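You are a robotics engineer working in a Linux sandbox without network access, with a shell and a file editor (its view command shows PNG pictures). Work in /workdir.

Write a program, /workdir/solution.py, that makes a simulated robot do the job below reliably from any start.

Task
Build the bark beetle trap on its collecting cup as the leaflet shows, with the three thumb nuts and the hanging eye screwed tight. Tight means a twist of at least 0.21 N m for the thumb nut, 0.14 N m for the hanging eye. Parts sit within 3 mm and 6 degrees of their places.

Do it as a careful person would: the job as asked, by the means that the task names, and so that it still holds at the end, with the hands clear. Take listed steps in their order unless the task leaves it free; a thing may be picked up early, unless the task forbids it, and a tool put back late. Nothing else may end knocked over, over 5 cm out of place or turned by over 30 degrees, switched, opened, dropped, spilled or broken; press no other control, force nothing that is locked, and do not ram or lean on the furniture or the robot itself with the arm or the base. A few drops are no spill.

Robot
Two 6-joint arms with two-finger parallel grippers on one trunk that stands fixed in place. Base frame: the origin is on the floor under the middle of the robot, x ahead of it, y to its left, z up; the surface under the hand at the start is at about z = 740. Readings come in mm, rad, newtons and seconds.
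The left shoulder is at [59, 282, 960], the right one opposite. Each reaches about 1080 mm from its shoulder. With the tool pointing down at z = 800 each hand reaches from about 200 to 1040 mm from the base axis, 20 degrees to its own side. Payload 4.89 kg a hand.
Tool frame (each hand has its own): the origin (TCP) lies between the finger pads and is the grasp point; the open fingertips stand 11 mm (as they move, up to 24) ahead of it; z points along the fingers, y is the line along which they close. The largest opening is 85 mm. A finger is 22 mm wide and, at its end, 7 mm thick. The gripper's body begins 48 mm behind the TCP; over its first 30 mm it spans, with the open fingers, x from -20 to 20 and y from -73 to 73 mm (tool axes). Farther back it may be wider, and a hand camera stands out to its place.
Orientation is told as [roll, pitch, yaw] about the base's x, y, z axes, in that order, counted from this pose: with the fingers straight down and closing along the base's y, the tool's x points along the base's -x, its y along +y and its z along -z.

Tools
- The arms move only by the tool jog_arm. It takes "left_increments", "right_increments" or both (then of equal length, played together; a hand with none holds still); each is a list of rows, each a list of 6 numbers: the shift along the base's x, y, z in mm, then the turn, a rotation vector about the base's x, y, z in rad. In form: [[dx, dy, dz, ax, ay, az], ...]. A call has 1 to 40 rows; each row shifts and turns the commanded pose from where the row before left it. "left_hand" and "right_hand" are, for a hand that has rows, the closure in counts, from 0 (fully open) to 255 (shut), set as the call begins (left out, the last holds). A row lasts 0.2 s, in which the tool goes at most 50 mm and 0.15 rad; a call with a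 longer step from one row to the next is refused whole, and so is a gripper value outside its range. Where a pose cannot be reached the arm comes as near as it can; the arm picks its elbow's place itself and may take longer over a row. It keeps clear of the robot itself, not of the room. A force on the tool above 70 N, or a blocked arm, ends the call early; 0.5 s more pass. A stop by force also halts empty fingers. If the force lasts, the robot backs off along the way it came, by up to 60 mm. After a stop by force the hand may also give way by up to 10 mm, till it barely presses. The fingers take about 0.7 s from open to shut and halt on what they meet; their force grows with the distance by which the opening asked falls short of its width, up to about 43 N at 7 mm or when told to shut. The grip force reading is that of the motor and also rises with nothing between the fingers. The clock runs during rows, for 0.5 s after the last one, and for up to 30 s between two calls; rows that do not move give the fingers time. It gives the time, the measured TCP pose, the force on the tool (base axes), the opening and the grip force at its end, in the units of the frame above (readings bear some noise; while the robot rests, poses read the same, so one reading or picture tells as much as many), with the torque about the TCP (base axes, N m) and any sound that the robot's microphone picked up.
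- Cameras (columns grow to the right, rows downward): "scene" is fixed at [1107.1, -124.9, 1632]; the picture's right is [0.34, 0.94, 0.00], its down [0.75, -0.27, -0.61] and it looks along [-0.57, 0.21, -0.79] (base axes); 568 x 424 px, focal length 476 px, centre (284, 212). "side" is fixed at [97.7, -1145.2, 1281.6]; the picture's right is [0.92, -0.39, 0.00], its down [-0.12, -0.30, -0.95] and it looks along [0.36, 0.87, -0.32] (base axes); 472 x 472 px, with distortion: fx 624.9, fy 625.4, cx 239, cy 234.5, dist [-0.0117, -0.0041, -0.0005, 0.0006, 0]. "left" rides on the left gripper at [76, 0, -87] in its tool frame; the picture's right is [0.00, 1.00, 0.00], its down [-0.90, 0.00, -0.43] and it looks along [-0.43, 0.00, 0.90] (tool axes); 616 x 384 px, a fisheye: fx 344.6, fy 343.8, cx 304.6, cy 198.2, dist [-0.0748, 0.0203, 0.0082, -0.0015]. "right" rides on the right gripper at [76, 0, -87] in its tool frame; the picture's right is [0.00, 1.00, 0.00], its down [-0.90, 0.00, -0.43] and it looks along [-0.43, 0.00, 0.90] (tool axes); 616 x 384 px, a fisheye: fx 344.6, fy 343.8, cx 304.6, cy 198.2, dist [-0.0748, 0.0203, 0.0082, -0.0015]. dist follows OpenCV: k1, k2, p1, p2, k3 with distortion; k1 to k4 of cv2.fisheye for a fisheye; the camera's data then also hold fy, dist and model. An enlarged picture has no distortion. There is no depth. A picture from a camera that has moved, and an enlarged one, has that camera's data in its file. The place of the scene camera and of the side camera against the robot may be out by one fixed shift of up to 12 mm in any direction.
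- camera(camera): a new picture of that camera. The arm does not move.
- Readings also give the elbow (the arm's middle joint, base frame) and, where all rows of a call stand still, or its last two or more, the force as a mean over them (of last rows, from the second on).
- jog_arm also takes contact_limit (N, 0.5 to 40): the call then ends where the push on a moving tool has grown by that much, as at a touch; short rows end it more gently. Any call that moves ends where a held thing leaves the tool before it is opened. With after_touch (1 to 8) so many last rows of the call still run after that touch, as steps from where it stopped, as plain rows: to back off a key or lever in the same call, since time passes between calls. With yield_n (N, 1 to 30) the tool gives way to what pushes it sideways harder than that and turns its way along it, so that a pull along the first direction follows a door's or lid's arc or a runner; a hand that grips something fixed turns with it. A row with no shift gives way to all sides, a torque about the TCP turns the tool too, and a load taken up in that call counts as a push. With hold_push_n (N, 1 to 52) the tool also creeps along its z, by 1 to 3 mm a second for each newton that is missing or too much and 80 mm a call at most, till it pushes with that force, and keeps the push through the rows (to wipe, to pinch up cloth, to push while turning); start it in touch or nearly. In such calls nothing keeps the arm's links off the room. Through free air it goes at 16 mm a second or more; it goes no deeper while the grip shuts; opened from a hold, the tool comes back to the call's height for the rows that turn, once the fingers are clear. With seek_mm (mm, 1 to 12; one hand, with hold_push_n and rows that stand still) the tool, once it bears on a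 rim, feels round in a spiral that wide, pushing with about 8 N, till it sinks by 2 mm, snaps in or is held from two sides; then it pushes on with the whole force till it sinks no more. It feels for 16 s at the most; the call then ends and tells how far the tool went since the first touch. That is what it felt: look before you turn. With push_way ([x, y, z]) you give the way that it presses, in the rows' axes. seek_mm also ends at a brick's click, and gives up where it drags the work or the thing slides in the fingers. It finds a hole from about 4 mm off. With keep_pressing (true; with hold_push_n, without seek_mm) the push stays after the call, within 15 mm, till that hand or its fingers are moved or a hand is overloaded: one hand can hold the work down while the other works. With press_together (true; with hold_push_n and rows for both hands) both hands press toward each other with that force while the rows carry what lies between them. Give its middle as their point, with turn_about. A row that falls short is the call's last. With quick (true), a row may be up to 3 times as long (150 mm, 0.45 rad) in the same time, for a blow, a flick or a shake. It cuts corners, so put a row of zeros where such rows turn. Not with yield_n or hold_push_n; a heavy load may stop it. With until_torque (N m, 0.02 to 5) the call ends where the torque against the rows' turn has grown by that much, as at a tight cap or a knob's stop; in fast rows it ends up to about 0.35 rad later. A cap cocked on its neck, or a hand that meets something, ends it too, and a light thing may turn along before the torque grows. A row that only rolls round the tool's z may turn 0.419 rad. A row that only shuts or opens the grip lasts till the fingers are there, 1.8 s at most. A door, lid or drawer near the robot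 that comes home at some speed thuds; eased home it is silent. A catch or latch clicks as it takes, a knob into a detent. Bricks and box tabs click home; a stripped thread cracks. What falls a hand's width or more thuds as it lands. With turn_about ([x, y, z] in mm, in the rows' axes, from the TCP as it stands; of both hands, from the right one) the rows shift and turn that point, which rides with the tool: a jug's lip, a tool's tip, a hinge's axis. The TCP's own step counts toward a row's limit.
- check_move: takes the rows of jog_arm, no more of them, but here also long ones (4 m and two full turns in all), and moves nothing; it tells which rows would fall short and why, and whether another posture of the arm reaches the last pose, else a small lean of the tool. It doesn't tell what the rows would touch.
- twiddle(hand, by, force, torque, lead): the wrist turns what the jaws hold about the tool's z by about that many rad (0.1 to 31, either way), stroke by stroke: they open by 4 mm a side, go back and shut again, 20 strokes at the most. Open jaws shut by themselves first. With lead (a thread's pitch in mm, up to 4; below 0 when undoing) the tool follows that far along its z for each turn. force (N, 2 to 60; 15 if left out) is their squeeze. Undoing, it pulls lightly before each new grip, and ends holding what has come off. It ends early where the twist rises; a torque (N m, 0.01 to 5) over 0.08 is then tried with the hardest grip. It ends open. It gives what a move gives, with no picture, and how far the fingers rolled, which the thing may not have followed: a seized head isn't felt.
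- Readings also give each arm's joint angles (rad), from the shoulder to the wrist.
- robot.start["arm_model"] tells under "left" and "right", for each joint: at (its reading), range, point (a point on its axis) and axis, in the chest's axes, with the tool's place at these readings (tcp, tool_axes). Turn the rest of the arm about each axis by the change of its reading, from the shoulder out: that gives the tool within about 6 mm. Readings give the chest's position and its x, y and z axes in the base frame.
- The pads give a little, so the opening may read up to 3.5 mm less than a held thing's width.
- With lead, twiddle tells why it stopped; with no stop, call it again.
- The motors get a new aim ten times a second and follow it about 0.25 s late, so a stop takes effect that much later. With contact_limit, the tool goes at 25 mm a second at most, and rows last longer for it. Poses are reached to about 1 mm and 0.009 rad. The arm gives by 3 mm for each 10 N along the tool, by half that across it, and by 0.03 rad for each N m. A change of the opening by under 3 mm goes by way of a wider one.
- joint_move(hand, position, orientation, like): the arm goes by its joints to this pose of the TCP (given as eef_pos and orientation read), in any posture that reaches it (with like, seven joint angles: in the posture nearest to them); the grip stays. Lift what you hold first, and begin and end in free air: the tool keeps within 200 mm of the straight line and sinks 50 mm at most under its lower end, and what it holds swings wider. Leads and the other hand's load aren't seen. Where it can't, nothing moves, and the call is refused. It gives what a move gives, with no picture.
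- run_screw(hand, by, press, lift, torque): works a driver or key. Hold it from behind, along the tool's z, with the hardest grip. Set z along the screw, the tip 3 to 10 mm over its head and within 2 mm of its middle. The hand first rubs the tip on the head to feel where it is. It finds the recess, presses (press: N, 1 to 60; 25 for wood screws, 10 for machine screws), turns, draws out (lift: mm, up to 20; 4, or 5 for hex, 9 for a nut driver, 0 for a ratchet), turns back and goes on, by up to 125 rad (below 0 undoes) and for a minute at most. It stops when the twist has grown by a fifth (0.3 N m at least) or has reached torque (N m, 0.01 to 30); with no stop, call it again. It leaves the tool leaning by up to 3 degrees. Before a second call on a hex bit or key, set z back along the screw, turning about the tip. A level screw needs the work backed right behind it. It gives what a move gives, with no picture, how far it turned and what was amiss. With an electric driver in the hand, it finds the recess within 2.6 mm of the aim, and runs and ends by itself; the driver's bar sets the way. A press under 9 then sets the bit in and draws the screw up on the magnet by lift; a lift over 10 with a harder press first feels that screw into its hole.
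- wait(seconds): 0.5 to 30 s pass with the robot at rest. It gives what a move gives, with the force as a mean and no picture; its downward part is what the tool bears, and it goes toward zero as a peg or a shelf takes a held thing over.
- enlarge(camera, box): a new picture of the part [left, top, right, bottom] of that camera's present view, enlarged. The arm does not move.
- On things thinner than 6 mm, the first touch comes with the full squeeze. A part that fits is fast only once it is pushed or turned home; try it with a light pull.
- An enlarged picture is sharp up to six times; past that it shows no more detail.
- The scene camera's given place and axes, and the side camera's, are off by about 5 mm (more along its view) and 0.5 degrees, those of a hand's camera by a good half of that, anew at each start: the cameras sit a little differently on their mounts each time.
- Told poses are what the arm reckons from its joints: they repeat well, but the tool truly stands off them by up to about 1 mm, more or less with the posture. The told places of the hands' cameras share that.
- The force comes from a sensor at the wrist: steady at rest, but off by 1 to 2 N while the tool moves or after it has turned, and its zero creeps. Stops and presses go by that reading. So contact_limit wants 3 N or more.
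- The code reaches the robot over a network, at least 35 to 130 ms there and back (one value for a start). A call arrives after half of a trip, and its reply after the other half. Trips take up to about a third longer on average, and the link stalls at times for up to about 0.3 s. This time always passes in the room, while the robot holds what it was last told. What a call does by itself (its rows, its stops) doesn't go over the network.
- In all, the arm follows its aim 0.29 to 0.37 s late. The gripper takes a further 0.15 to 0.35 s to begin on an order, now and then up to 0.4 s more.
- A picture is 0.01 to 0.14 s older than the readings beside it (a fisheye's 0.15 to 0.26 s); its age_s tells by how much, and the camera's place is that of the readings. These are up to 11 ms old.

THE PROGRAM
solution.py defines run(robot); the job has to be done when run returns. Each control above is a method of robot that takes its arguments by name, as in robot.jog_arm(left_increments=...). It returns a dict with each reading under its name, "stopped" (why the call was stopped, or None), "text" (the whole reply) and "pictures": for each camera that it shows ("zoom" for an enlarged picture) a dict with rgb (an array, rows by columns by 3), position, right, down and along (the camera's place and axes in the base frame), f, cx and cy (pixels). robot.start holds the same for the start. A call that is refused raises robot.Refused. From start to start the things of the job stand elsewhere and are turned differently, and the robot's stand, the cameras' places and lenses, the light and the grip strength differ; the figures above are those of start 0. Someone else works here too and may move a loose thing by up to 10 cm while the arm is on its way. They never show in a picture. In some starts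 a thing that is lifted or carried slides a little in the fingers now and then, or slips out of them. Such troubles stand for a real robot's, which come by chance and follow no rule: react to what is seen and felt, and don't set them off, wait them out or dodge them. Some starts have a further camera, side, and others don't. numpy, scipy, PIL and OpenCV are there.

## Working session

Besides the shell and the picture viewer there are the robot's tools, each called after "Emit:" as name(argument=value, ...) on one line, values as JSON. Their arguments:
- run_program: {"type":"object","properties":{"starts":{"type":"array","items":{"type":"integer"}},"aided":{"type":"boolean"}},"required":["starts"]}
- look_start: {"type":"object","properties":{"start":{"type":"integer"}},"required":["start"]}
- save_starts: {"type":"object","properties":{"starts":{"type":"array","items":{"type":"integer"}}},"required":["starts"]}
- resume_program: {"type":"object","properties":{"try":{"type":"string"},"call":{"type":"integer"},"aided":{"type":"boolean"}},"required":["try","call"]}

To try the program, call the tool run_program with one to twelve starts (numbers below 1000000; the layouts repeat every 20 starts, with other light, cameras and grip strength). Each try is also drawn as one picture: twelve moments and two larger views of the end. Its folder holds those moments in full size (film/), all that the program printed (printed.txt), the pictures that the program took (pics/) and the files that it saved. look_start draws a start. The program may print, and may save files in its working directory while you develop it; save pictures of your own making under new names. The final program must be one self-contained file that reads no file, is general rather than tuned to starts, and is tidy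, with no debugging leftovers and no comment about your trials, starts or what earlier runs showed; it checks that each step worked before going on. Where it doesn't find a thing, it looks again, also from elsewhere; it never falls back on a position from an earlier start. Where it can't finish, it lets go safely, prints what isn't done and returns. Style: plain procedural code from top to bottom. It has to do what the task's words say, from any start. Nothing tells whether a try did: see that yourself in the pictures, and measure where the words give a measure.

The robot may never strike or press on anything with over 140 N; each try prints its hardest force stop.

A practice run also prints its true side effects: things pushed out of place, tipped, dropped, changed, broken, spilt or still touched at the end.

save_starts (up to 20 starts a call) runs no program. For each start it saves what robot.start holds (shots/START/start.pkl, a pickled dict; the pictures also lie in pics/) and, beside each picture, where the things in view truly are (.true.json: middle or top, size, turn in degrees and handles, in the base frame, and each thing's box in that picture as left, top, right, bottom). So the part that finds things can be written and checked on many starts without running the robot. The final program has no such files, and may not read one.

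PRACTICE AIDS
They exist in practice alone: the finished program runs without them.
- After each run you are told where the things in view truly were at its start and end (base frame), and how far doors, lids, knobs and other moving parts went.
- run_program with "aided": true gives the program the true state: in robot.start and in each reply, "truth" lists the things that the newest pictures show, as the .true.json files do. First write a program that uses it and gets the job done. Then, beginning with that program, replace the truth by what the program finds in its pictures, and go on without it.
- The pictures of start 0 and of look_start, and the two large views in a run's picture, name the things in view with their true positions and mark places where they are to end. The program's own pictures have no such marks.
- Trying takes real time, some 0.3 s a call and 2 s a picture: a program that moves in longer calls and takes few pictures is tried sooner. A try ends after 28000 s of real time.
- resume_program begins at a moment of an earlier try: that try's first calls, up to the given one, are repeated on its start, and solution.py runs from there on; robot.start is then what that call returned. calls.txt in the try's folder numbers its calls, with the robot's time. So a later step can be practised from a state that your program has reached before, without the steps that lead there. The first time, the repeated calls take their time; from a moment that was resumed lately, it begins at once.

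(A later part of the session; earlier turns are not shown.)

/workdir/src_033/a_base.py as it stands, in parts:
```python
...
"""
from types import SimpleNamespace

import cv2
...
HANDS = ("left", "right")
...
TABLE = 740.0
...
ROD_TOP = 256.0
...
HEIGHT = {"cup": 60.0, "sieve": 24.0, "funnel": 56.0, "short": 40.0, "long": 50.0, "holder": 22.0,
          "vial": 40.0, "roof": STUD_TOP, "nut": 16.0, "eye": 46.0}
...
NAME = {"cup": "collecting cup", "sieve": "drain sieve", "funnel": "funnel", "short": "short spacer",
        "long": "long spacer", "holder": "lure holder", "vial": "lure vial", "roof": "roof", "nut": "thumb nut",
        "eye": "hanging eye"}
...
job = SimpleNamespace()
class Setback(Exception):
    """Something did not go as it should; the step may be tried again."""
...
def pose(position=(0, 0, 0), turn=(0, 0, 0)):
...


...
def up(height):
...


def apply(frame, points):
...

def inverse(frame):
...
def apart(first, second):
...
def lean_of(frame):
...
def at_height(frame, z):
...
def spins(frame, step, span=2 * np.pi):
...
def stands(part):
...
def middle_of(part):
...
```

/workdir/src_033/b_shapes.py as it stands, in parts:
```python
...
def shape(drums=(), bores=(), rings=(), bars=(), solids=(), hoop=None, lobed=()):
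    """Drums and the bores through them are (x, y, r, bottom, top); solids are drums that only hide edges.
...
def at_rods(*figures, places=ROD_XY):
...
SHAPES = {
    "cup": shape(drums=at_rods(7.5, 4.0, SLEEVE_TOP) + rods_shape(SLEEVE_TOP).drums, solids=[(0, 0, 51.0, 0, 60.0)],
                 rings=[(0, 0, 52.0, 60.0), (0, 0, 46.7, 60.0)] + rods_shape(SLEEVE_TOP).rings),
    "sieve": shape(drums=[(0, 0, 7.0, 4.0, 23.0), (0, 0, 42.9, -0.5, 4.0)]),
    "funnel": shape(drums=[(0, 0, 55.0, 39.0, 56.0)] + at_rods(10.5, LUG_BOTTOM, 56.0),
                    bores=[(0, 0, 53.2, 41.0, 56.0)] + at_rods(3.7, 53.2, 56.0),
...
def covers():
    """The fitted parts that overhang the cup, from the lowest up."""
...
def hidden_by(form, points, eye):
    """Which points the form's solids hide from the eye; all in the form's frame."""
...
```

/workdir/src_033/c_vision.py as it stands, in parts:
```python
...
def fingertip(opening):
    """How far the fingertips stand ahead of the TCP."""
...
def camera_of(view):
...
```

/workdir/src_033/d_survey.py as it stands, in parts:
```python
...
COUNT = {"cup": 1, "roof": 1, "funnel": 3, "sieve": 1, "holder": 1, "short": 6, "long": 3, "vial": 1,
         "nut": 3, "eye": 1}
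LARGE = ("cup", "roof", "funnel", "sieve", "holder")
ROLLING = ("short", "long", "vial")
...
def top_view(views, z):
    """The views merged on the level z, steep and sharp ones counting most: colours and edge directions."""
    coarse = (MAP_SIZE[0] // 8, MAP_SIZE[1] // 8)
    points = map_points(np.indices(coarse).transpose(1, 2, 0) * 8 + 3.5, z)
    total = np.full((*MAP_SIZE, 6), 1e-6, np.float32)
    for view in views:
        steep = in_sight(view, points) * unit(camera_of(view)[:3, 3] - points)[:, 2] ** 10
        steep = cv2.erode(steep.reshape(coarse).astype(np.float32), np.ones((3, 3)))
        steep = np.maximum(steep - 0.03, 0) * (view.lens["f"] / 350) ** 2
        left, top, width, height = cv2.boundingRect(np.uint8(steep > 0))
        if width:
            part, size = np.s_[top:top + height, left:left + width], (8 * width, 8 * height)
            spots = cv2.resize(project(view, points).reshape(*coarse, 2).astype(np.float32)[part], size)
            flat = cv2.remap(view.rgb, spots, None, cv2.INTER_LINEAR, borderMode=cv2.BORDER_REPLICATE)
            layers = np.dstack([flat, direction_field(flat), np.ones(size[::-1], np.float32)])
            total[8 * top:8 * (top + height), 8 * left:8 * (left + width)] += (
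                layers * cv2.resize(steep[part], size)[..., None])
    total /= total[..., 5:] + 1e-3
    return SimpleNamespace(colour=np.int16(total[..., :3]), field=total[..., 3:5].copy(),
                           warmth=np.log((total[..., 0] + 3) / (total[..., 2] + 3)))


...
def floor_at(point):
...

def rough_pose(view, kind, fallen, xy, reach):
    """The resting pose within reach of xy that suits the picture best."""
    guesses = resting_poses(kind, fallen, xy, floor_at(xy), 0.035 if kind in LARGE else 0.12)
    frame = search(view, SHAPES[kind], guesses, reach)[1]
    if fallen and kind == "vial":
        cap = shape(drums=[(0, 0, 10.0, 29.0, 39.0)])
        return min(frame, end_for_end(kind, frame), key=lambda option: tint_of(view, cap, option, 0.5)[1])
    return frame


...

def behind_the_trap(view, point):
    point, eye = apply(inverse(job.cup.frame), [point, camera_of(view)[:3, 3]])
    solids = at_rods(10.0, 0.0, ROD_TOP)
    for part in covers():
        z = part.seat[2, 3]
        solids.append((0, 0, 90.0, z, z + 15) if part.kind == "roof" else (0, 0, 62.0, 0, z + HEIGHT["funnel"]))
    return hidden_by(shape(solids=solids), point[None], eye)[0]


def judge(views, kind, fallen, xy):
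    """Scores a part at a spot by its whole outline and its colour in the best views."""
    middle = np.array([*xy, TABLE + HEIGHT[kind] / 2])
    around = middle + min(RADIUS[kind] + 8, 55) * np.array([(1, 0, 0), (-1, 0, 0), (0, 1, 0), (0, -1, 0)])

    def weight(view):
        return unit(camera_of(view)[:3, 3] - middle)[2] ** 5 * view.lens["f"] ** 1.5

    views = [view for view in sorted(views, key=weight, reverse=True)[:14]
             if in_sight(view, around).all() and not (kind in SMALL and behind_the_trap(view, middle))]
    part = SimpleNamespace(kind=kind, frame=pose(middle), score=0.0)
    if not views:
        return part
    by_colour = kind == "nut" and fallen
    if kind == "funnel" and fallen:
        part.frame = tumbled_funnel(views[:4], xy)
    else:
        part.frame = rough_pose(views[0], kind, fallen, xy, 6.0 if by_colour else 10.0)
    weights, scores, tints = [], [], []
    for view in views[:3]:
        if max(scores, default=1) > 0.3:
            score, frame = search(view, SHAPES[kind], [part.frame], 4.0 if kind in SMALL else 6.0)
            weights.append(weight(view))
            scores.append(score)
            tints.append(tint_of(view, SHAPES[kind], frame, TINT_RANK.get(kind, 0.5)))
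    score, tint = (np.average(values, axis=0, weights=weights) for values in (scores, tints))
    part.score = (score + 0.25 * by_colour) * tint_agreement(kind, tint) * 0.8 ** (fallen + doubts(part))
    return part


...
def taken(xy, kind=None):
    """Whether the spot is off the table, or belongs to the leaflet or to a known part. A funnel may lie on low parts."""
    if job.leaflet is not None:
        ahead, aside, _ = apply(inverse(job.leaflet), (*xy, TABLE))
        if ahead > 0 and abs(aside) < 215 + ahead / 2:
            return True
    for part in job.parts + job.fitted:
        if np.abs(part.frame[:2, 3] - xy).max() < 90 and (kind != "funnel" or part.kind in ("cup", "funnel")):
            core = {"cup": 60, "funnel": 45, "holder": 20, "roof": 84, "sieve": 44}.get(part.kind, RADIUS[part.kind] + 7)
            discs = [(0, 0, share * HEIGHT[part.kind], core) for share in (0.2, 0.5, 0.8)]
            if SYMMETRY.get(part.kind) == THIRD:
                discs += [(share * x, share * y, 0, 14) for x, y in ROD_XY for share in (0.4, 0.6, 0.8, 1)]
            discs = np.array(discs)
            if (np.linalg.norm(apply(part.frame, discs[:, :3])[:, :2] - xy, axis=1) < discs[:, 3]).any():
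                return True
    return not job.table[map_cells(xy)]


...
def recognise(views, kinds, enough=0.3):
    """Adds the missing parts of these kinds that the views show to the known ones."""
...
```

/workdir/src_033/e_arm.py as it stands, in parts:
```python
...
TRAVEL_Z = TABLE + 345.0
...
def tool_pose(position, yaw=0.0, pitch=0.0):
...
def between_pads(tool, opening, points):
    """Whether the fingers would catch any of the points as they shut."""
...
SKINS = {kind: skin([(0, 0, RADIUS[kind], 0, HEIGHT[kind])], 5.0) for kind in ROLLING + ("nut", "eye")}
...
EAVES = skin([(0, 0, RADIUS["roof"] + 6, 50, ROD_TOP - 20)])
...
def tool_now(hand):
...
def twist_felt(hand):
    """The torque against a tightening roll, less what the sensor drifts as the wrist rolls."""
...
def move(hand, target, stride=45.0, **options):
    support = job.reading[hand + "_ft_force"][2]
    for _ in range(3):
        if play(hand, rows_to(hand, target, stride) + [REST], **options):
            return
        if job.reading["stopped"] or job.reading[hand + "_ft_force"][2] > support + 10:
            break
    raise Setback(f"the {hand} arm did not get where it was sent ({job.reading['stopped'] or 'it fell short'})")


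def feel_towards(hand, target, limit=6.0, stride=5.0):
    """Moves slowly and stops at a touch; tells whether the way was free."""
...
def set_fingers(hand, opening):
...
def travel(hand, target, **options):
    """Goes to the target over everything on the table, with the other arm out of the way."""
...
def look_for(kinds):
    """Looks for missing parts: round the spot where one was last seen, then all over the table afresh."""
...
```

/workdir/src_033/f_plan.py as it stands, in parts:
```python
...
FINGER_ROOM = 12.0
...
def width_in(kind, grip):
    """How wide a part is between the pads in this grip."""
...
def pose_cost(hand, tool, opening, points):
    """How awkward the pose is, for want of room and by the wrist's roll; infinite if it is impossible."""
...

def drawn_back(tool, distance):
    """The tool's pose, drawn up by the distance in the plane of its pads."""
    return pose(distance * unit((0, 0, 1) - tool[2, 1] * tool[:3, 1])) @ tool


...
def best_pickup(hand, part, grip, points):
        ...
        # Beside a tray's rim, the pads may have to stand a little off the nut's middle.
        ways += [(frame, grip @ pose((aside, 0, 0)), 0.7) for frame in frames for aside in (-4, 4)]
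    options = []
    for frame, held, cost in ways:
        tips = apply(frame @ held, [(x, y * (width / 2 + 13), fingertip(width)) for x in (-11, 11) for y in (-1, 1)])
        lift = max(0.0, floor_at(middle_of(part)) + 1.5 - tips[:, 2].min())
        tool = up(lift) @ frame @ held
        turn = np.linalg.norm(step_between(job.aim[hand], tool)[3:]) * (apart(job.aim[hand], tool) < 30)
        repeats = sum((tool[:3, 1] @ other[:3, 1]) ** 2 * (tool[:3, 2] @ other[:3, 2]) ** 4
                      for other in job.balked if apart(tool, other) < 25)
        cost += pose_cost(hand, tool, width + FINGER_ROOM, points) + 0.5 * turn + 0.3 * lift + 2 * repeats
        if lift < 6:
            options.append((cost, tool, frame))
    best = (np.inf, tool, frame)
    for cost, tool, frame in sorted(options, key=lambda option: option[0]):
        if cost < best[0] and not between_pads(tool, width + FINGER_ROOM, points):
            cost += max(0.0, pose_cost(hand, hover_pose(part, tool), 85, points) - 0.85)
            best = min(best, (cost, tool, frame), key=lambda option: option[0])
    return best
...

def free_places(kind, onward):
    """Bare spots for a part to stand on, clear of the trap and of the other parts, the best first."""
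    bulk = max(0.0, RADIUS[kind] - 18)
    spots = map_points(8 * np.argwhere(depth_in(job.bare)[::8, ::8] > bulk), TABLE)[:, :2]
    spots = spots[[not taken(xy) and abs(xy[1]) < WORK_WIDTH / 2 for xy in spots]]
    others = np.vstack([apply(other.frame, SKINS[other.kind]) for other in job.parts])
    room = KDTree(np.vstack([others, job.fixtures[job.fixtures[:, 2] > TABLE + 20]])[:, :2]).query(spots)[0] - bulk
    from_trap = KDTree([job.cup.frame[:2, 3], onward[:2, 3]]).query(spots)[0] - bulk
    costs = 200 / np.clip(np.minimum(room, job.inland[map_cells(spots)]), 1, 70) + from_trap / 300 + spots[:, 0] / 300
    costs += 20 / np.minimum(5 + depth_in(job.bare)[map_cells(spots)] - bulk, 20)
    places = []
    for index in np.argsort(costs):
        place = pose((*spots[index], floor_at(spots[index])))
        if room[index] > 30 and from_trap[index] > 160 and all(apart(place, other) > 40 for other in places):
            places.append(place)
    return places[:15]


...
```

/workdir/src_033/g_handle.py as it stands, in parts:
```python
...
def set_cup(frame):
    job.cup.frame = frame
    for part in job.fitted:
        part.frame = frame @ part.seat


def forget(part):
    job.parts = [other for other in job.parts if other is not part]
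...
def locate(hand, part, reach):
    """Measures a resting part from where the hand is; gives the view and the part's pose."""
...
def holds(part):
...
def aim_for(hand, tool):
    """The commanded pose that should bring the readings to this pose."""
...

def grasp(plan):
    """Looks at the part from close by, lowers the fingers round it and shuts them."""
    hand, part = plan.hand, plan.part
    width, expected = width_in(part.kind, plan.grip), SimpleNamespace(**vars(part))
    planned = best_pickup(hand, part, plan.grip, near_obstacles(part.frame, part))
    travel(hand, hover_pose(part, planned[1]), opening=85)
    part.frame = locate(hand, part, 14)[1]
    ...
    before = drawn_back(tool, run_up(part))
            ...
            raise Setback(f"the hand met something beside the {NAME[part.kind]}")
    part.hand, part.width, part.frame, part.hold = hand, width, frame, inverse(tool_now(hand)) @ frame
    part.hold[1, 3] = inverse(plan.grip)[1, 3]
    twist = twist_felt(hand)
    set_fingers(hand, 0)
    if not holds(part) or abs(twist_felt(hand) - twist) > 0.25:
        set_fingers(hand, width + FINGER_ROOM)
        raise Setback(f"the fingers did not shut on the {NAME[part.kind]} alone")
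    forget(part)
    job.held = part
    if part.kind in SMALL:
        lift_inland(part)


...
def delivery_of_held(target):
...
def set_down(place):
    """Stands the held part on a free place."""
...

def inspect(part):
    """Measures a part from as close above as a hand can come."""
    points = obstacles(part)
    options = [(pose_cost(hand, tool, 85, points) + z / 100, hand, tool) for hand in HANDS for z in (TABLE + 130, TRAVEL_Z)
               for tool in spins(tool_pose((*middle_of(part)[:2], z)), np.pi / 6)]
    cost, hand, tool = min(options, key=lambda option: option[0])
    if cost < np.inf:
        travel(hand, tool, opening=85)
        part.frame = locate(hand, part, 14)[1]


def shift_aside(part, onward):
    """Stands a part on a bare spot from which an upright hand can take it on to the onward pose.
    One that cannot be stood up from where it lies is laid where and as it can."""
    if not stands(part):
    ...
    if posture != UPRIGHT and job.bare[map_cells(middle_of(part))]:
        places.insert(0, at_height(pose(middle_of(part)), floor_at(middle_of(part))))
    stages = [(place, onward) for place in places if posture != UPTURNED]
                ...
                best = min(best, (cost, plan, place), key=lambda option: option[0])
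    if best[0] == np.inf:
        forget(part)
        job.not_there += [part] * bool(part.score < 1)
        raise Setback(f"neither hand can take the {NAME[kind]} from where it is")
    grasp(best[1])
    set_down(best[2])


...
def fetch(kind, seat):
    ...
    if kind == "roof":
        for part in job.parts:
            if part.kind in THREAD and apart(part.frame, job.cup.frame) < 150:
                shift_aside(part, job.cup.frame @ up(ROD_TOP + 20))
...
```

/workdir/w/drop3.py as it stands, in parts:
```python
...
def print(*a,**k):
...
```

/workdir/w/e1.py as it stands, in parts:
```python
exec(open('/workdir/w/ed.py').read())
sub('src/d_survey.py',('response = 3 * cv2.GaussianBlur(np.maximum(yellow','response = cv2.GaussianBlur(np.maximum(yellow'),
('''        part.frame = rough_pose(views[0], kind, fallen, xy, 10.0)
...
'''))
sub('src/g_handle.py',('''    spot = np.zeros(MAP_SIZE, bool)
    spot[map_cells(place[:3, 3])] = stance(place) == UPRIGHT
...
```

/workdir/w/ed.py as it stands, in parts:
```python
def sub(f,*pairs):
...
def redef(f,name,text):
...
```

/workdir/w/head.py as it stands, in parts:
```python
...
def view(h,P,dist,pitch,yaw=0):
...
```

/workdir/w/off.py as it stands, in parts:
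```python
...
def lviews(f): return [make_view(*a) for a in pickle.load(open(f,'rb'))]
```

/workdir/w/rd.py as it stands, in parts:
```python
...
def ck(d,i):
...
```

View /workdir/w/a.png

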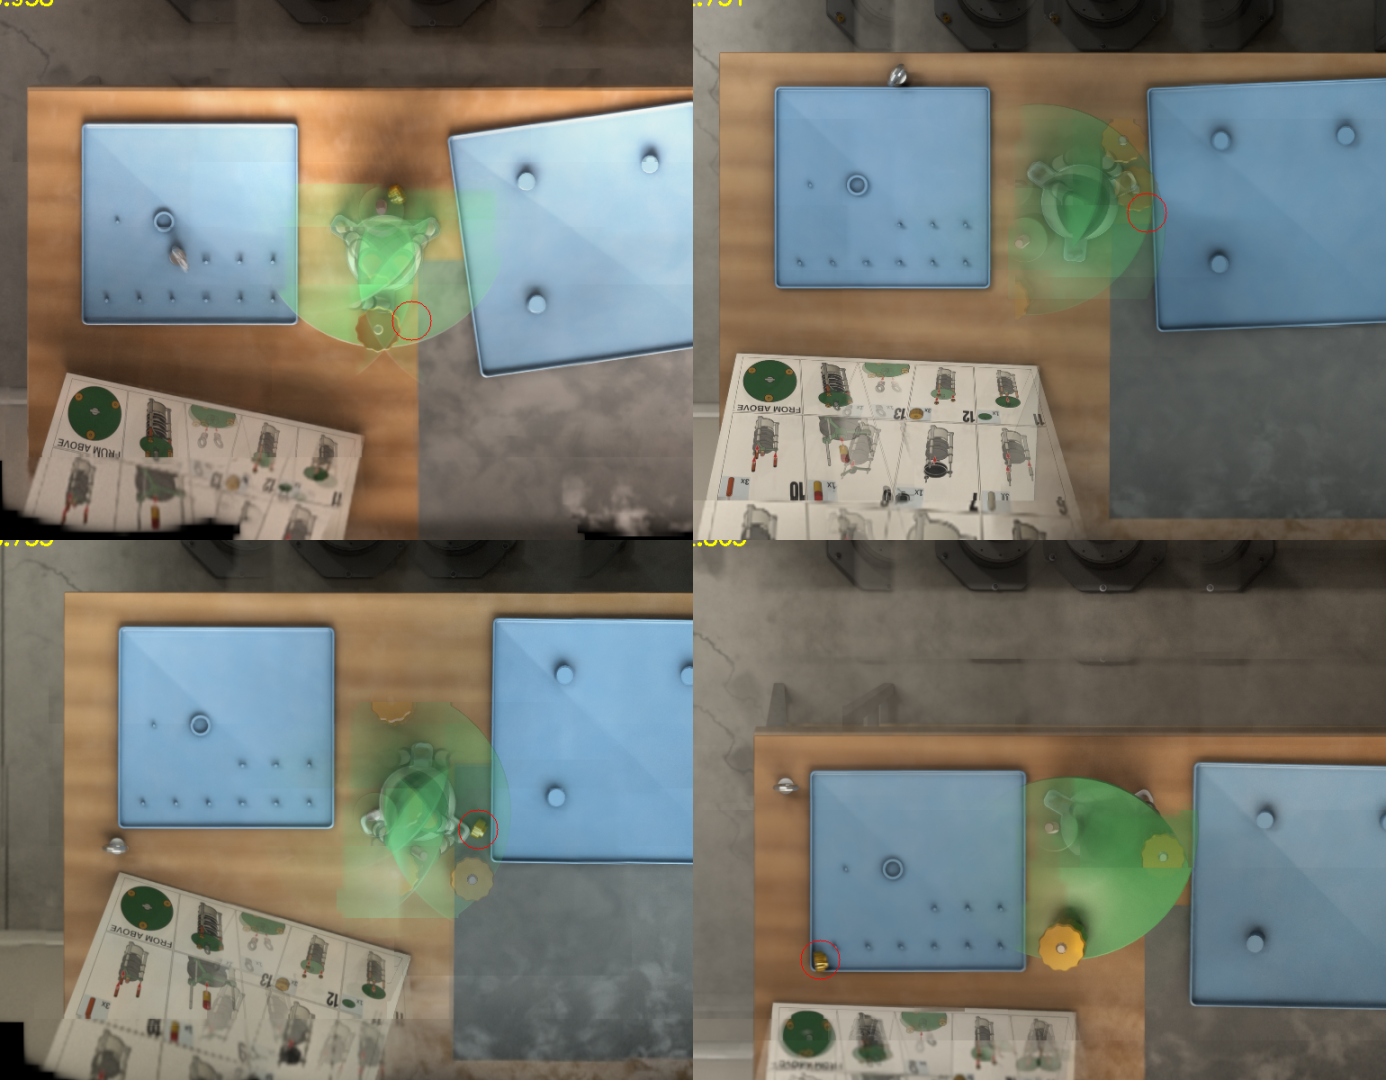

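```bash
cd /workdir && diff -rq src src_033; cat src/c_vision.py
```

```text
# ---------------------------------------------------------------- measuring in pictures

def fingertip(opening):
    """How far the fingertips stand ahead of the TCP."""
    return np.sqrt(57.0 ** 2 - (opening / 2 - 5.0) ** 2) - 32.0


def make_view(picture, hand, tool, opening):
    return SimpleNamespace(lens=picture, rgb=picture["rgb"], hand=hand, tool=tool, opening=opening, fields={})


def camera_of(view):
    return view.tool @ job.mount[view.hand]


def pixels(lens, points):
    """Where points, given in the camera's frame, fall in its picture."""
    x, y, z = np.atleast_2d(points).T
    if lens.get("model") == "fisheye":
        radius = np.hypot(x, y) + 1e-9
        angle = np.arctan2(radius, z)
        scale = angle * np.polyval([*lens["dist"][::-1], 1.0], np.minimum(angle, 1.3) ** 2) / radius
    else:
        scale = 1 / np.maximum(z, 1.0)
    return np.c_[lens["cx"] + lens["f"] * x * scale, lens["cy"] + lens.get("fy", lens["f"]) * y * scale] - 0.5


def project(view, points):
    return pixels(view.lens, apply(inverse(camera_of(view)), points))


def in_sight(view, points):
    """Which points lie inside the picture and are not behind a finger."""
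    spots = project(view, points)
    seen = np.all((spots > 3) & (spots < np.array(view.rgb.shape[1::-1]) - 4), axis=1)
    to_tool = inverse(view.tool)
    start = apply(to_tool, points)
    rays = apply(to_tool, camera_of(view)[:3, 3]) - start + 1e-9
    half, tip = view.opening / 2, fingertip(view.opening)
    for sign in (-1, 1):
        for box in ([(-12, sign * (half + 0.3), tip - 38), (12, sign * (half + 13), tip + 1)],
                    [(-20, sign * half, -90), (20, sign * (half + 40), tip - 38)]):
            cuts = np.sort((np.array(box)[:, None] - start) / rays, axis=0)
            seen &= np.maximum(cuts[0].max(1), 0) > cuts[1].min(1)
    return seen


def edges_in_view(view, form, frame, spacing, screens=()):
    """The visible edge points (in the form's frame), their pixels and their normals in the picture."""
    eye = camera_of(view)[:3, 3]
    points, directions = outline(form, apply(inverse(frame), eye), spacing)
    placed = apply(frame, points)
    seen = in_sight(view, placed)
    for other, other_frame in screens:
        seen &= ~hidden_by(other, apply(inverse(other_frame), placed), apply(inverse(other_frame), eye))
    spots = project(view, placed)
    along = unit(project(view, apply(frame, points + 0.1 * directions)) - spots)
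    return points[seen], spots[seen], np.c_[-along[:, 1], along[:, 0]][seen]


def pixels_per_mm(view, point):
    camera = camera_of(view)
    spots = project(view, [point, point + camera[:3, 0], point + camera[:3, 1]])
    return float(np.linalg.norm(spots[1:] - spots[0], axis=1).mean())


def gradients(rgb, blur):
    smooth = cv2.GaussianBlur(rgb.astype(np.float32), (0, 0), blur)
    return cv2.Sobel(smooth, cv2.CV_32F, 1, 0) / 8, cv2.Sobel(smooth, cv2.CV_32F, 0, 1) / 8


def direction_field(rgb):
    """The edge normal at each pixel as cosine and sine of twice its angle; short where the edge is faint."""
    gx, gy = gradients(rgb, 0.7)
    xx, yy, xy = (gx * gx).sum(2), (gy * gy).sum(2), (gx * gy).sum(2)
    faint = 10 + 0.3 * cv2.blur(rgb.max(2).astype(np.float32), (5, 5))
    return np.dstack([xx - yy, 2 * xy]) / (xx + yy + faint)[..., None]


def shrunk_field(view, shrink):
    if shrink not in view.fields:
        small = cv2.resize(view.rgb, None, fx=1 / shrink, fy=1 / shrink, interpolation=cv2.INTER_AREA)
        view.fields[shrink] = direction_field(small)
    return view.fields[shrink]


def doubled(normals):
    """Edge normals in the form of the direction field, weighted to give a mean."""
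    return np.c_[normals[:, 0] ** 2 - normals[:, 1] ** 2, 2 * normals[:, 0] * normals[:, 1]] / len(normals)


def edge_response(field, offsets, normals):
    """At each pixel, how well the field agrees with edges at these offsets from it."""
    size = int(np.abs(offsets).max()) + 2
    kernel = np.zeros((2 * size + 1, 2 * size + 1, 2), np.float32)
    cols, rows = (np.rint(offsets).astype(int) + size).T
    np.add.at(kernel, (rows, cols), doubled(normals))
    return sum(cv2.filter2D(field[..., i], -1, kernel[..., i], borderType=cv2.BORDER_CONSTANT) for i in (0, 1))


def search(view, form, guesses, reach, grain=0.6):
    """Slides each guessed pose level by up to reach; gives the best score and its pose."""
    best = (0.0, guesses[0])
    for guess in guesses:
        points, spots, normals = edges_in_view(view, form, guess, max(2.0, 2 * grain))
        if len(points) < 10:
            continue
        middle = apply(guess, points.mean(0))
        scale = pixels_per_mm(view, middle)
        shrink = max(1, int(round(grain * scale)))
        span = int(1.2 * reach * scale / shrink) + 1
        field = cv2.copyMakeBorder(shrunk_field(view, shrink), span, span + 1, span, span + 1, cv2.BORDER_CONSTANT)
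        cols, rows = ((spots + 0.5) / shrink).astype(int).T
        patches = sliding_window_view(field, (2 * span + 1, 2 * span + 1, 2))[rows, cols, 0]
        response = (patches.reshape(len(points), -1, 2) @ np.float32(doubled(normals))[..., None]).sum((0, 2))
        slopes = (project(view, middle + np.eye(3)[:2]) - project(view, middle)) / shrink
        shifts = (np.indices(patches.shape[1:3])[::-1].reshape(2, -1).T - span) @ inverse(slopes)
        peak = np.argmax(response - 2 * (np.linalg.norm(shifts, axis=1) > reach))
        if response[peak] > best[0]:
            best = (float(response[peak]), pose((*shifts[peak], 0)) @ guess)
    return best


def match_edges(view, form, frame, span, screens=()):
    """For each edge point of the form, the nearest clear edge of the picture within span mm of it."""
    points, spots, normals = edges_in_view(view, form, frame, 0.7, screens)
    if len(points) == 0:
        return SimpleNamespace(view=view, points=points, spots=spots, normals=normals, scale=1.0, expected=1)
    scale = pixels_per_mm(view, apply(frame, points.mean(0)))
    if "gradients" not in view.fields:
        view.fields["gradients"] = gradients(view.rgb, 1.0)
    width = max(2.5, span * scale)
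    offsets = np.arange(-np.ceil(width) - 0.5, np.ceil(width) + 0.6, 0.5)
    samples = (spots[:, None] + offsets[:, None] * normals[:, None]).astype(np.float32)
    gx, gy = (cv2.remap(g, samples, None, cv2.INTER_CUBIC) for g in view.fields["gradients"])
    nx, ny = normals[:, 0, None, None], normals[:, 1, None, None]
    across = np.linalg.norm(gx * nx + gy * ny, axis=2)
    along = np.linalg.norm(gy * nx - gx * ny, axis=2)
    before, here, after = across[:, :-2], across[:, 1:-1], across[:, 2:]
    is_edge = (here >= before) & (here > after) & (here > 2.0) & (here > 1.5 * along[:, 1:-1])
    merit = is_edge * here / (here + 8.0) * np.exp(-(offsets[1:-1] / width) ** 2)
    pick = (np.arange(len(points)), merit.argmax(1))
    fine = 0.25 * (before - after)[pick] / np.minimum((before + after - 2 * here)[pick], -1e-6)
    spots = spots + (offsets[1:-1][pick[1]] + fine)[:, None] * normals
    found = merit[pick] > 0
    return SimpleNamespace(view=view, points=points[found], spots=spots[found], normals=normals[found],
                           scale=scale, expected=len(points))


def misfit(match, frame):
    """The distances in mm between the form's edges and those matched to them."""
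    return ((project(match.view, apply(frame, match.points)) - match.spots) * match.normals).sum(1) / match.scale


def weighed(matches, frame, span):
    """All misfits, scaled to count as a few dozen independent ones; those far out count little."""
    errors = np.concatenate([misfit(match, frame) for match in matches])
    return errors / np.hypot(span / 4, errors / 2) * 5 / np.sqrt(len(errors) + 25)


def agreement(matches, frame):
    """The share of the form's edges that the pictures show where they should be."""
    close = sum((np.abs(misfit(match, frame)) < max(0.3, 0.8 / match.scale)).sum() for match in matches)
    return close / max(30, sum(match.expected for match in matches))


def explore(view, form, frame, freedom, pivot, screens):
    """Tries many poses within the freedom on ever finer pictures; gives the best one in units of the freedom."""
    points, spots, normals = edges_in_view(view, form, frame, 2.0, screens)
    if len(points) < 10:
        return np.zeros(6)
    scale = pixels_per_mm(view, apply(frame, points.mean(0)))
    local = apply(inverse(pivot) @ frame, points)

    def spots_at(trials):
        steps = trials * freedom
        placed = local @ Rotation.from_rotvec(-steps[:, 3:]).as_matrix() + steps[:, None, :3]
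        return project(view, apply(pivot, placed.reshape(-1, 3))).reshape(len(trials), -1, 2)

    slopes = ((spots_at(0.1 * np.eye(6)) - spots) * normals).sum(2) / (0.1 * scale)
    random = np.random.default_rng(0)
    trials = 1.5 * random.normal(size=(1500, 6))
    for grain in (1.6, 1.2, 0.9, 0.7, 0.5, 0.4, 0.3):
        shrink = max(1, int(round(scale * grain)))
        cells = np.float32((spots_at(trials) + 0.5) / shrink - 0.5)
        scores = (cv2.remap(shrunk_field(view, shrink), cells, None, cv2.INTER_LINEAR) * doubled(normals)).sum((1, 2))
        best = trials[np.argsort(0.004 * (trials ** 2).sum(1) - scores)[:30]]
        spread = inverse(slopes @ slopes.T / len(points) / (0.35 * grain) ** 2 + 4 * np.eye(6))
        trials = np.vstack([best, np.repeat(best, 20, axis=0) + random.multivariate_normal(np.zeros(6), spread, 600)])
    return best[0]


def fit(view, form, frame, freedom, screens=(), pivot=None, near=False):
    """Fits the form to the picture's edges; gives the pose and its agreement with them.
    Freedom is how far it is likely to have shifted along and turned about the pivot's axes."""
    pivot = pose(frame[:3, 3]) if pivot is None else pivot
    local = inverse(pivot) @ frame

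    def moved(values):
        return pivot @ pose(*np.split(values * freedom, 2)) @ local

    values = np.zeros(6) if near else explore(view, form, frame, freedom, pivot, screens)
    for span in (0.8, 0.5, 0.35):
        matches = [match_edges(view, form, moved(values), span, screens)]
        values = least_squares(lambda v: np.r_[weighed(matches, moved(v), span), v], values, method="lm").x
    return moved(values), agreement(matches, moved(values))
```

```bash
cd /workdir && for s in 170 172 176 178 182 183; do echo == $s; grep -E 'found|Setback' runs/033_start$s/trace.txt | grep -A7 'X nut' | head -18| cut -c1-100; done; grep -E 'found|Setback' runs/033_start170/trace.txt | grep -A12 'X vial' | cut -c1-170;  grep -E 'found|Setback' runs/033_start177/trace.txt | grep -A4 'X long' | cut -c1-150
```

```text
== 170
Setback: X nut z132. call 619
found call 632
found nut(650,-223)0.73 nut(654,-451)0.49 eye(631,-271)0.62 call 668
found call 668
found call 772
found nut~1.57(720,53)0.53 nut(653,-452)0.45 eye(631,-270)0.62 call 808
found call 808
Setback: nut is not where it was. call 891
== 172
Setback: X nut z256. call 445
found call 458
found nut(597,-274)0.82 nut(647,-448)0.60 eye(380,-233)0.66 call 494
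found nut~1.57(527,-70)0.38 call 494
Setback: nut is not where it was. call 685
found nut~1.57(570,112)0.56 call 698
Setback: nut is not where it was. call 701
found call 715
== 176
Setback: X nut z295. call 426
found nut~1.57(501,-41)0.52 call 439
Setback: neither hand can take nut from where it is. call 591
found nut~1.57(501,-41)0.50 call 604
Setback: neither hand can take nut from where it is. call 606
found nut~1.57(501,-41)0.51 call 619
Setback: neither hand can take nut from where it is. call 621
found nut~1.57(501,-41)0.49 call 634
== 178
Setback: X nut z202. call 474
found nut~1.57(411,-290)0.48 call 487
Setback: X nut z256. call 669
found nut~1.57(676,146)0.52 call 682
Setback: nut is not where it was. call 684
found call 697
found eye(700,-356)0.51 call 733
found call 733
Setback: no nut is to be seen. call 733
found nut~1.57(677,149)0.44 call 747
== 182
Setback: X nut z140. call 525
found nut~1.57(808,-248)0.57 call 538
Setback: right arm did not get where it was sent (stopped in row 12 (right hand): held thing left to
found nut~1.57(857,-341)0.46 call 560
Setback: nut needs another grip. call 563
Setback: neither hand can take nut from where it is. call 798
found nut~1.57(859,-344)0.47 call 812
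Setback: nut is not where it was. call 815
== 183
Setback: X nut z201. call 468
found nut(588,-279)0.89 call 481
Setback: nut needs another grip. call 484
Setback: X nut z209. call 701
found nut(487,-96)0.53 call 714
Setback: neither hand can take nut from where it is. call 714
found nut(486,-97)0.43 call 727
Setback: neither hand can take nut from where it is. call 727
found call 740
found eye(549,-390)0.55 call 776
found nut~1.57(469,-50)0.35 call 776
Setback: X vial z154. call 298
found call 311
found roof(673,393)0.74 long(754,-76)0.81 nut(651,-222)0.75 long(479,-445)0.73 long(759,-448)0.68 nut(444,-42)0.64 nut(654,-450)0.58 eye(631,-271)0.62 call 347
found call 347
Setback: no lure vial is to be seen. call 347
found call 360
found roof(672,393)0.73 long(754,-76)0.84 long(478,-446)0.82 long(760,-448)0.81 nut(651,-223)0.77 nut(445,-43)0.62 nut(654,-452)0.58 eye(631,-270)0.64 call 396
found call 396
Setback: no lure vial is to be seen. call 396
found call 409
found roof(673,393)0.73 long(478,-445)0.81 long(753,-76)0.79 long(760,-448)0.76 nut(651,-222)0.73 nut(445,-43)0.61 nut(653,-451)0.60 eye(631,-270)0.67 call 445
found call 445
Setback: no lure vial is to be seen. call 445
Setback: X long z306. call 328
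found long~1.57(504,-33)0.55 call 341
Setback: neither hand can take long spacer from where it is. call 383
found call 396
found roof(697,444)0.68 nut(691,19)0.76 nut(422,-248)0.73 nut(631,-385)0.73 eye(413,-139)0.59 call 432
```

```bash
cd /workdir && python3 w/t6.py 6 178:684:749 176:591:606 182:798:815 183:700-730 185:745 180:642 && cat w/t5.py w/t7.py && python3 w/l.py 033_start183 700 716 | cut -c1-170
```

```text
178 684 nut -0.22 [687.1 155.1  16.4] lean 1.59 head -1.62 roll 1.00 inland 316
178 749 nut -0.24 [681.  151.5  18.4] lean 1.55 head -1.52 roll 1.00 inland 322
176 591 nut 0.01 [501.5 -40.7  13.5] lean 1.57 head -0.03 roll 1.00 inland 206
176 606 nut -0.03 [501.1 -40.8  13.4] lean 1.57 head -0.03 roll -1.00 inland 206
182 798 nut 0.06 [ 857.9 -341.7   14. ] lean 1.47 head -1.44 roll -0.99 inland 92
182 815 nut -0.19 [ 857.4 -344.1   15.5] lean 2.43 head -0.93 roll 0.04 inland 90
185 745 nut -0.17 [ 591.9 -188.5   12.6] lean 1.67 head 1.43 roll 1.00 inland 102
import sys; A=sys.argv[1:]; sys.argv[1:]=[]
exec(open('/workdir/w/plan.py').read()); 
def ck(d,i):
    vars(job).update(pickle.load(open(f'/workdir/runs/{d}/ck{i}.pkl','rb')))
for s in A:
  rng=np.random.default_rng(int(s))
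  for i in range(5):
    ck('030_start'+s,16); O.clear()
    ns=[p for p in job.parts if p.kind=='nut']; n=ns[i%len(ns)]; job.parts=[p for p in job.parts if p.kind!='nut']
    while True:
        xy=n.frame[:2,3]+rng.normal(size=2)*35
        if not taken(xy) and np.linalg.norm(obstacles()[:,:2]-xy,axis=1).min()>14 and job.inland[map_cells(xy)]>8: break
    fr=end_for_end('nut',pose((*xy,floor_at(xy)))) if i<4 else resting_poses('nut',True,xy,floor_at(xy),.1)[rng.integers(60)]
    job.parts.append(SimpleNamespace(kind='nut',frame=fr,score=1.)); t0=time.time(); gap=np.linalg.norm(obstacles(job.parts[-1])[:,:2]-xy,axis=1).min()
    missing=lambda k:[]
    for k in range(3):
        try: install(*leaflet_steps()[16]); break
        except Setback as e: O.append(str(e)[:20])
    print(s,stance(fr),xy.round(),round(gap),' '.join(O),round(time.time()-t0),flush=True)
exec(open('/workdir/w/rd.py').read())
ims=[]
for s,n,true in ((166,195,(449,-49)),(168,275,(648,-380)),(168,130,(731,-291)),(165,290,(599,-418)),(159,160,(646,-188)),(161,250,(613,-280)),(165,170,(771,-226))):
    d=f'031_start{s}'; f=[f for f in sorted(glob.glob(f'runs/{d}/views*.pkl')) if int(f[-7:-4])>=int(n)][0]; ck(d,'r'+f[-7:-4]); V=lviews(f)
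    job.parts=[p for p in job.parts if not lies(p)]; top=top_view(V,TABLE+20); out=[]
    for fallen in (True,):
        sp=[xy for xy in likely_spots(top,'nut',fallen,20)[:200] if not taken(xy,'nut')]
        ds=np.linalg.norm(np.array(sp)-true,axis=1); i=int(np.argmax(ds<16)) if ds.min()<16 else -1
        red, green, blue = np.log(np.float32(top.colour) + 10).transpose(2, 0, 1); y=green-blue-abs(red-green); R=cv2.GaussianBlur(np.maximum(y - np.median(y[job.wood]), 0), (0, 0), 6); print(np.array([R[map_cells(q)] for q in sp[:6]]))
        J=[judge(V,'nut',fallen,xy) for xy in sp[:23]]
        out.append((fallen,i,round(judge(V,'nut',fallen,sp[i]).score,2) if i>=0 else None,sp[i].round(), [(round(float(p.score),2),*middle_of(p)[:2].round().astype(int).tolist()) for p in sorted(J,key=lambda p:-p.score)[:4]]))
    print(taken(np.array(true),'nut'),s,f[-7:-4],len(V),len(job.parts),*out,sep=' ')
    r,c=map_cells(np.array(true)); ims.append(cv2.resize(np.uint8(top.colour)[r-30:r+30,c-30:c+30][::-1,::-1,::-1],None,fx=3,fy=3))
sheet(ims,7)
700 R 1x[0 0 0|0.00] o40 > 508.6 -152.7 949.6 | .64 -.21 .64 F 1 -1 -3 M .33 .17 .03 o 40.4 heard: thud 
701 R 7x[0 0 136|0.00]  > 508.9 -152.9 1086.1 | .63 -.22 .65 F 1 -1 -3 M .33 .18 .03 o 40.4  ## Setback: X nut z209. call 701
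702 R 11x[-39 -347 15|-0.68]  > 470.0 -498.9 1101.3 | .01 .01 .00 F -2 -0 -1 M .11 -.28 -.02 o 40.4  
703 L 17x[62 -488 -15|0.00] o85 > 532.6 9.7 1085.0 | -.01 .00 -.01 F -0 2 -1 M -.34 .06 .03 o 85.2  
704 pic g .48 [-.23 -1.31 -.2 .6 -.77 4.22] | g .46 [-.3 -1.73 -.22 -.16 -.49 3.18] | measure_trap .53 [ .4 -.03 .07 -. -. .2 ] | ## install nut real 3653 call 704
705 L 2x[0 -1 0|-0.00] o85 > 532.9 9.3 1084.9 | -.01 .00 -.01 F 0 2 -1 M -.23 .10 .04 o 85.2  
706 pic g .46 [-.91 .34 . .11 -.17 -.33] | g .46 [-.91 .37 -.01 .17 -.03 -.44] | measure_trap .57 [ .42 .03 .1 -. -. -.57]
707 pic seated_part .22 [ 1.11 -.02 6.39 3.17 -9.57 -379.88]
708 L 18x[-63 489 15|-0.00]  > 469.4 498.1 1099.9 | -.01 .00 -.01 F -0 1 -0 M -.16 .05 .05 o 85.2  
709 R 14x[41 326 -15|0.00] o85 > 510.9 -172.7 1085.6 | .01 .20 -.00 F -2 -1 -2 M .21 -.25 -.05 o 84.8  
710 pic 
711 pic 
712 R 6x[80 80 0|-0.00] o85 > 591.3 -93.0 1085.6 | .01 .20 -.00 F -2 -1 -2 M .26 -.22 -.08 o 84.8  
713 pic 
714 pic ## found nut(487,-96)0.53 call 714 | ## Setback: neither hand can take nut from where it is. call 714
715 R 15x[-121 -406 15|-0.00]  > 470.0 -499.1 1099.8 | .01 .00 .00 F -1 0 -2 M .04 -.18 -.02 o 84.8  
716 L 18x[62 -489 -15|0.00] o85 > 531.2 8.7 1084.5 | -.01 .00 -.01 F -0 2 -0 M -.27 .07 .05 o 85.2  
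```

View /workdir/w/a.png

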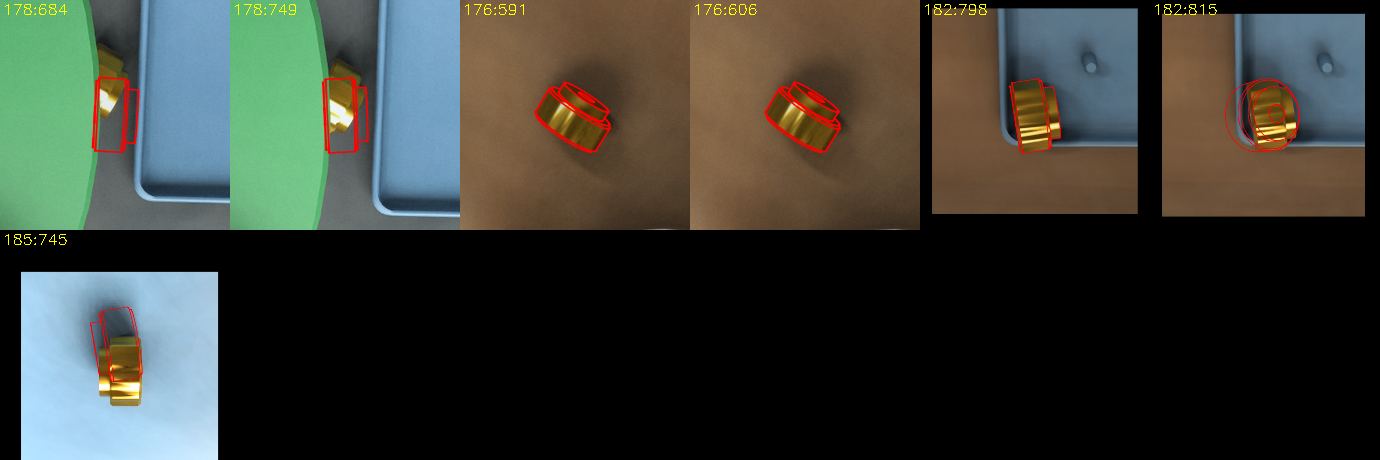

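```bash
cd /workdir && python3 - <<'E'
exec(open('/workdir/w/ed.py').read())
sub('src/a_base.py',("from types import SimpleNamespace\n","from itertools import product\nfrom types import SimpleNamespace\n"))
redef('src/d_survey.py','behind_the_trap','''
def behind_the_trap(camera, points):
    solids = at_rods(10.0, 0.0, ROD_TOP) + SHAPES["cup"].solids[-1:]
    for part in covers():
        z = part.seat[2, 3]
        solids.append((0, 0, 90.0, z, z + 15) if part.kind == "roof" else (0, 0, 62.0, z + 20, z + HEIGHT["funnel"]))
    to_cup = inverse(job.cup.frame)
    return hidden_by(shape(solids=solids), apply(to_cup, points), (to_cup @ camera)[:3, 3])
''')
sub('src/d_survey.py',("""        steep = cv2.erode(steep.reshape(coarse).astype(np.float32), np.ones((3, 3)))
        steep = np.maximum(steep - 0.03, 0) * (view.lens["f"] / 350) ** 2
""","""        steep = np.maximum(steep - 0.03, 0) * (view.lens["f"] / 350) ** 2
        if covers() and z < TABLE + HEIGHT["cup"]:
            steep[behind_the_trap(camera_of(view), points)] *= 0.01
        steep = cv2.erode(steep.reshape(coarse).astype(np.float32), np.ones((3, 3)))
"""),("behind_the_trap(view, middle))]","behind_the_trap(camera_of(view), [middle])[0])]"),
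("""    for part in job.parts + job.fitted:
        if np.abs(part.frame""","""    for part in job.parts:
        if np.abs(part.frame"""))
redef('src/e_arm.py','obstacles','''
def obstacles(ignored=None, from_above=True):
    """Points on all that a hand could meet. If it comes straight down, the roof's edge reaches to the table."""
    eaves = [apply(job.cup.frame, EAVES) for part in job.fitted if part.kind == "roof" and from_above]
    skins = [apply(part.frame, SKINS[part.kind]) for part in job.parts + job.fitted if part is not ignored]
    return np.vstack([job.fixtures] + eaves + skins)
''')
sub('src/f_plan.py',("""        repeats = sum((tool[:3, 1] @ other[:3, 1]) ** 2 * (tool[:3, 2] @ other[:3, 2]) ** 4
                      for other in job.balked if apart(tool, other) < 25)
""",""),("+ 0.3 * lift + 2 * repeats","+ 0.3 * lift + 2 * times_balked(tool)"),
("def drawn_back(",'''def times_balked(tool):
    """How often a hand that stood like this has had a setback."""
    return sum((tool[:3, 1] @ other[:3, 1]) ** 2 * (tool[:3, 2] @ other[:3, 2]) ** 4
               for other in job.balked if apart(tool, other) < 25)


def drawn_back('''),
("def free_places(",'''def way_out(tool, distance):
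    """The tool's pose, lifted over a tray's rim and drawn back along its fingers."""
    return up(14) @ tool @ up(-distance)


def plan_pinch(part):
    """The best way to pinch a cornered small part as it lies, coming along the fingers from outside the eaves."""
    middle, body = middle_of(part), apply(part.frame, SKINS[part.kind])
    points = obstacles(part, from_above=False)
    heights = np.arange(floor_at(middle) + 2, middle[2] + (-1 if part.kind in ROLLING else 3), 4)[:4]
    best = SimpleNamespace(cost=np.inf)
    for z, pitch, yaw, hand in product(heights, (0, 0.4, -0.4, 0.7, -0.7, 0.95, -0.95), range(0, 360, 10), HANDS):
        tips = tool_pose((*middle[:2], z + 11 * abs(np.sin(pitch))), np.radians(yaw), pitch)
        tips[:2, 3] += 10 * tips[:2, 2]
        width, opening = width_in(part.kind, inverse(part.frame) @ tips), np.ptp(body @ tips[:3, 1]) + FINGER_ROOM
        tool, skew = tips @ up(-fingertip(width)), (tips[:3, 1] @ part.frame[:3, 2]) ** 2
        outside = way_out(tool, 100)
        cost = 0.15 * (z - TABLE) + abs(pitch) + 12 * skew * (1 - skew) + 2 * times_balked(outside)
        if cost + 0.8 < best.cost and not between_pads(tool, opening, points):
            cost += pose_cost(hand, tool, opening, points)
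            if cost < best.cost:
                cost += max(pose_cost(hand, outside, opening, np.vstack([points, apply(job.cup.frame, EAVES)])),
                            *(pose_cost(hand, way_out(tool, distance), opening, points) for distance in range(0, 100, 20)))
            if cost < best.cost:
                best = SimpleNamespace(cost=cost, hand=hand, tool=tool, outside=outside, width=width, opening=opening)
    return best


def free_places('''))
sub('src/g_handle.py',("""    part.hand, part.width, part.frame, part.hold = hand, width, frame, inverse(tool_now(hand)) @ frame
    part.hold[1, 3] = inverse(plan.grip)[1, 3]
    twist = twist_felt(hand)
    set_fingers(hand, 0)
    if not holds(part) or abs(twist_felt(hand) - twist) > 0.25:
        set_fingers(hand, width + FINGER_ROOM)
        raise Setback(f"the fingers did not shut on the {NAME[part.kind]} alone")
    forget(part)
    job.held = part
""","""    part.frame = frame
    shut_on(hand, part, width)
    part.hold[1, 3] = inverse(plan.grip)[1, 3]
"""),("def grasp(",'''def shut_on(hand, part, width):
    part.hand, part.width, part.hold = hand, width, inverse(tool_now(hand)) @ part.frame
    twist = twist_felt(hand)
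    set_fingers(hand, 0)
    if not holds(part) or abs(twist_felt(hand) - twist) > 0.25:
        set_fingers(hand, width + FINGER_ROOM)
        raise Setback(f"the fingers did not shut on the {NAME[part.kind]} alone")
    forget(part)
    job.held = part


def grasp('''),
("""    if best[0] == np.inf:
        forget(part)
        job.not_there += [part] * bool(part.score < 1)
        raise Setback(f"neither hand can take the {NAME[kind]} from where it is")
    grasp(best[1])
    set_down(best[2])
""","""    if best[0] == np.inf:
        return pinch_out(part, places)
    grasp(best[1])
    set_down(best[2])
"""),
("def shift_aside(",'''def pinch_out(part, places):
    """Draws a small part out from under the eaves or from a corner, and lays it on one of the places as it lay."""
    if stands(part):
        inspect(part)
    plan = plan_pinch(part)
    if part.kind in LARGE or plan.cost == np.inf or not places:
        forget(part)
        raise Setback(f"neither hand can take the {NAME[part.kind]} from where it is")
    hand, attitude = plan.hand, inverse(ground_under(part)) @ part.frame
    travel(hand, plan.outside, opening=plan.opening)
    try:
        if not all(feel_towards(hand, aim_for(hand, tool), 4.0, 4.0) for tool in (way_out(plan.tool, 0), plan.tool)):
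            raise Setback(f"the hand met something beside the {NAME[part.kind]}")
        shut_on(hand, part, plan.width)
        options = [heading @ attitude for place in places[:6] for heading in spins(place, np.pi / 4)]
        costs = [delivery_of_held(option)[0] + 0.02 * rank for rank, option in enumerate(options)]
        part.frame = options[np.argmin(costs)]
    finally:
        for tool in (way_out(job.aim[hand], 0), plan.outside):
            if not feel_towards(hand, tool, 10.0):
                move(hand, tool, 5.0)
    set_down(part.frame)


def shift_aside('''),
("places.insert(0, at_height(pose(middle_of(part)), floor_at(middle_of(part))))","places.insert(0, ground_under(part))"),
("""    for _ in range(3):
        look_for([kind])""","""    for _ in range(5):
        look_for([kind])"""))
redef('src/g_handle.py','inspect','''
def inspect(part):
    """Measures a part from as close above as a hand can come, with the camera clear of the trap."""
    points, body = obstacles(part), apply(part.frame, SKINS[part.kind])
    tools = [tool for z in (TABLE + 130, TRAVEL_Z) for tool in spins(tool_pose((*middle_of(part)[:2], z)), np.pi / 6)]
    options = list(product(HANDS, tools))
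    costs = [pose_cost(hand, tool, 85, points) + tool[2, 3] / 100 + 20 * behind_the_trap(tool @ job.mount[hand], body).mean()
             for hand, tool in options]
    if min(costs) < np.inf:
        hand, tool = options[np.argmin(costs)]
        travel(hand, tool, opening=85)
        part.frame = locate(hand, part, 14)[1]
''')
sub('src/d_survey.py',("def rough_pose(",'''def ground_under(part):
    return at_height(pose(middle_of(part)), floor_at(middle_of(part)))


def rough_pose('''))
E
cat > w/t11.py <<'E'
exec(open('/workdir/w/rd.py').read())
for a in sys.argv[1:]:
    s,kind,*ns=a.split(':'); d=sorted(glob.glob(f'runs/*_start{s}'))[-1][5:]; out=[]
    for n in ns:
        ck(d,'r'+n); V=lviews(f'runs/{d}/views{n}.pkl'); old=list(job.parts); t0=time.time()
        recognise(V,COUNT if len(job.parts)==1 else [kind],.25)
        out.append(n+':'+' '.join(f'{f"~{lean_of(p.frame):.1f}"*(not stands(p))}({middle_of(p)[0]:.0f},{middle_of(p)[1]:.0f}){p.score:.2f}' for p in job.parts if p.kind==kind and not any(p is o for o in old)))
    print(s,kind,*out,f'{time.time()-t0:.0f}s',flush=True)
E
(python3 w/t11.py 170:nut:632:668:808:958:1010:1063 170:vial:311:347:396:445:495 177:long:341:432:483:532:581 & python3 w/t11.py 172:nut:494:698:751:851 176:nut:439:604 178:nut:682:697:733:799:851:901 182:nut:812:865:918:967 183:nut:714:740:776:876:925; wait)
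```

```text
172 nut 494: 698:~1.6(339,-47)0.48 751: 851: 3s
176 nut 439:~1.6(501,-41)0.52 604:~1.6(501,-41)0.50 1s
170 nut 632:~1.6(545,35)0.48 668:~1.6(545,34)0.43 808: 958:~1.6(545,33)0.51 1010:~1.6(546,34)0.49 1063: 1s
178 nut 682:~1.6(676,145)0.52 697:~1.6(780,2)0.26 733: 799: 851: 901: 1s
170 vial 311:(571,-38)0.28 347: 396: 445: 495:~1.6(506,-233)0.31 5s
182 nut 812:~1.6(859,-344)0.47 865:~1.6(858,-345)0.38 918:~1.6(858,-344)0.29 967:~1.6(762,62)0.32 3s
183 nut 714:(487,-96)0.53 740:(487,-97)0.34 776:(487,-97)0.34 876:(487,-97)0.26 925:(487,-97)0.27 4s
177 long 341:~1.6(504,-33)0.55 432:~1.6(504,-34)0.33 483:~1.6(503,-34)0.55 532:~1.6(504,-33)0.26 581:~1.6(503,-33)0.25 5s
```

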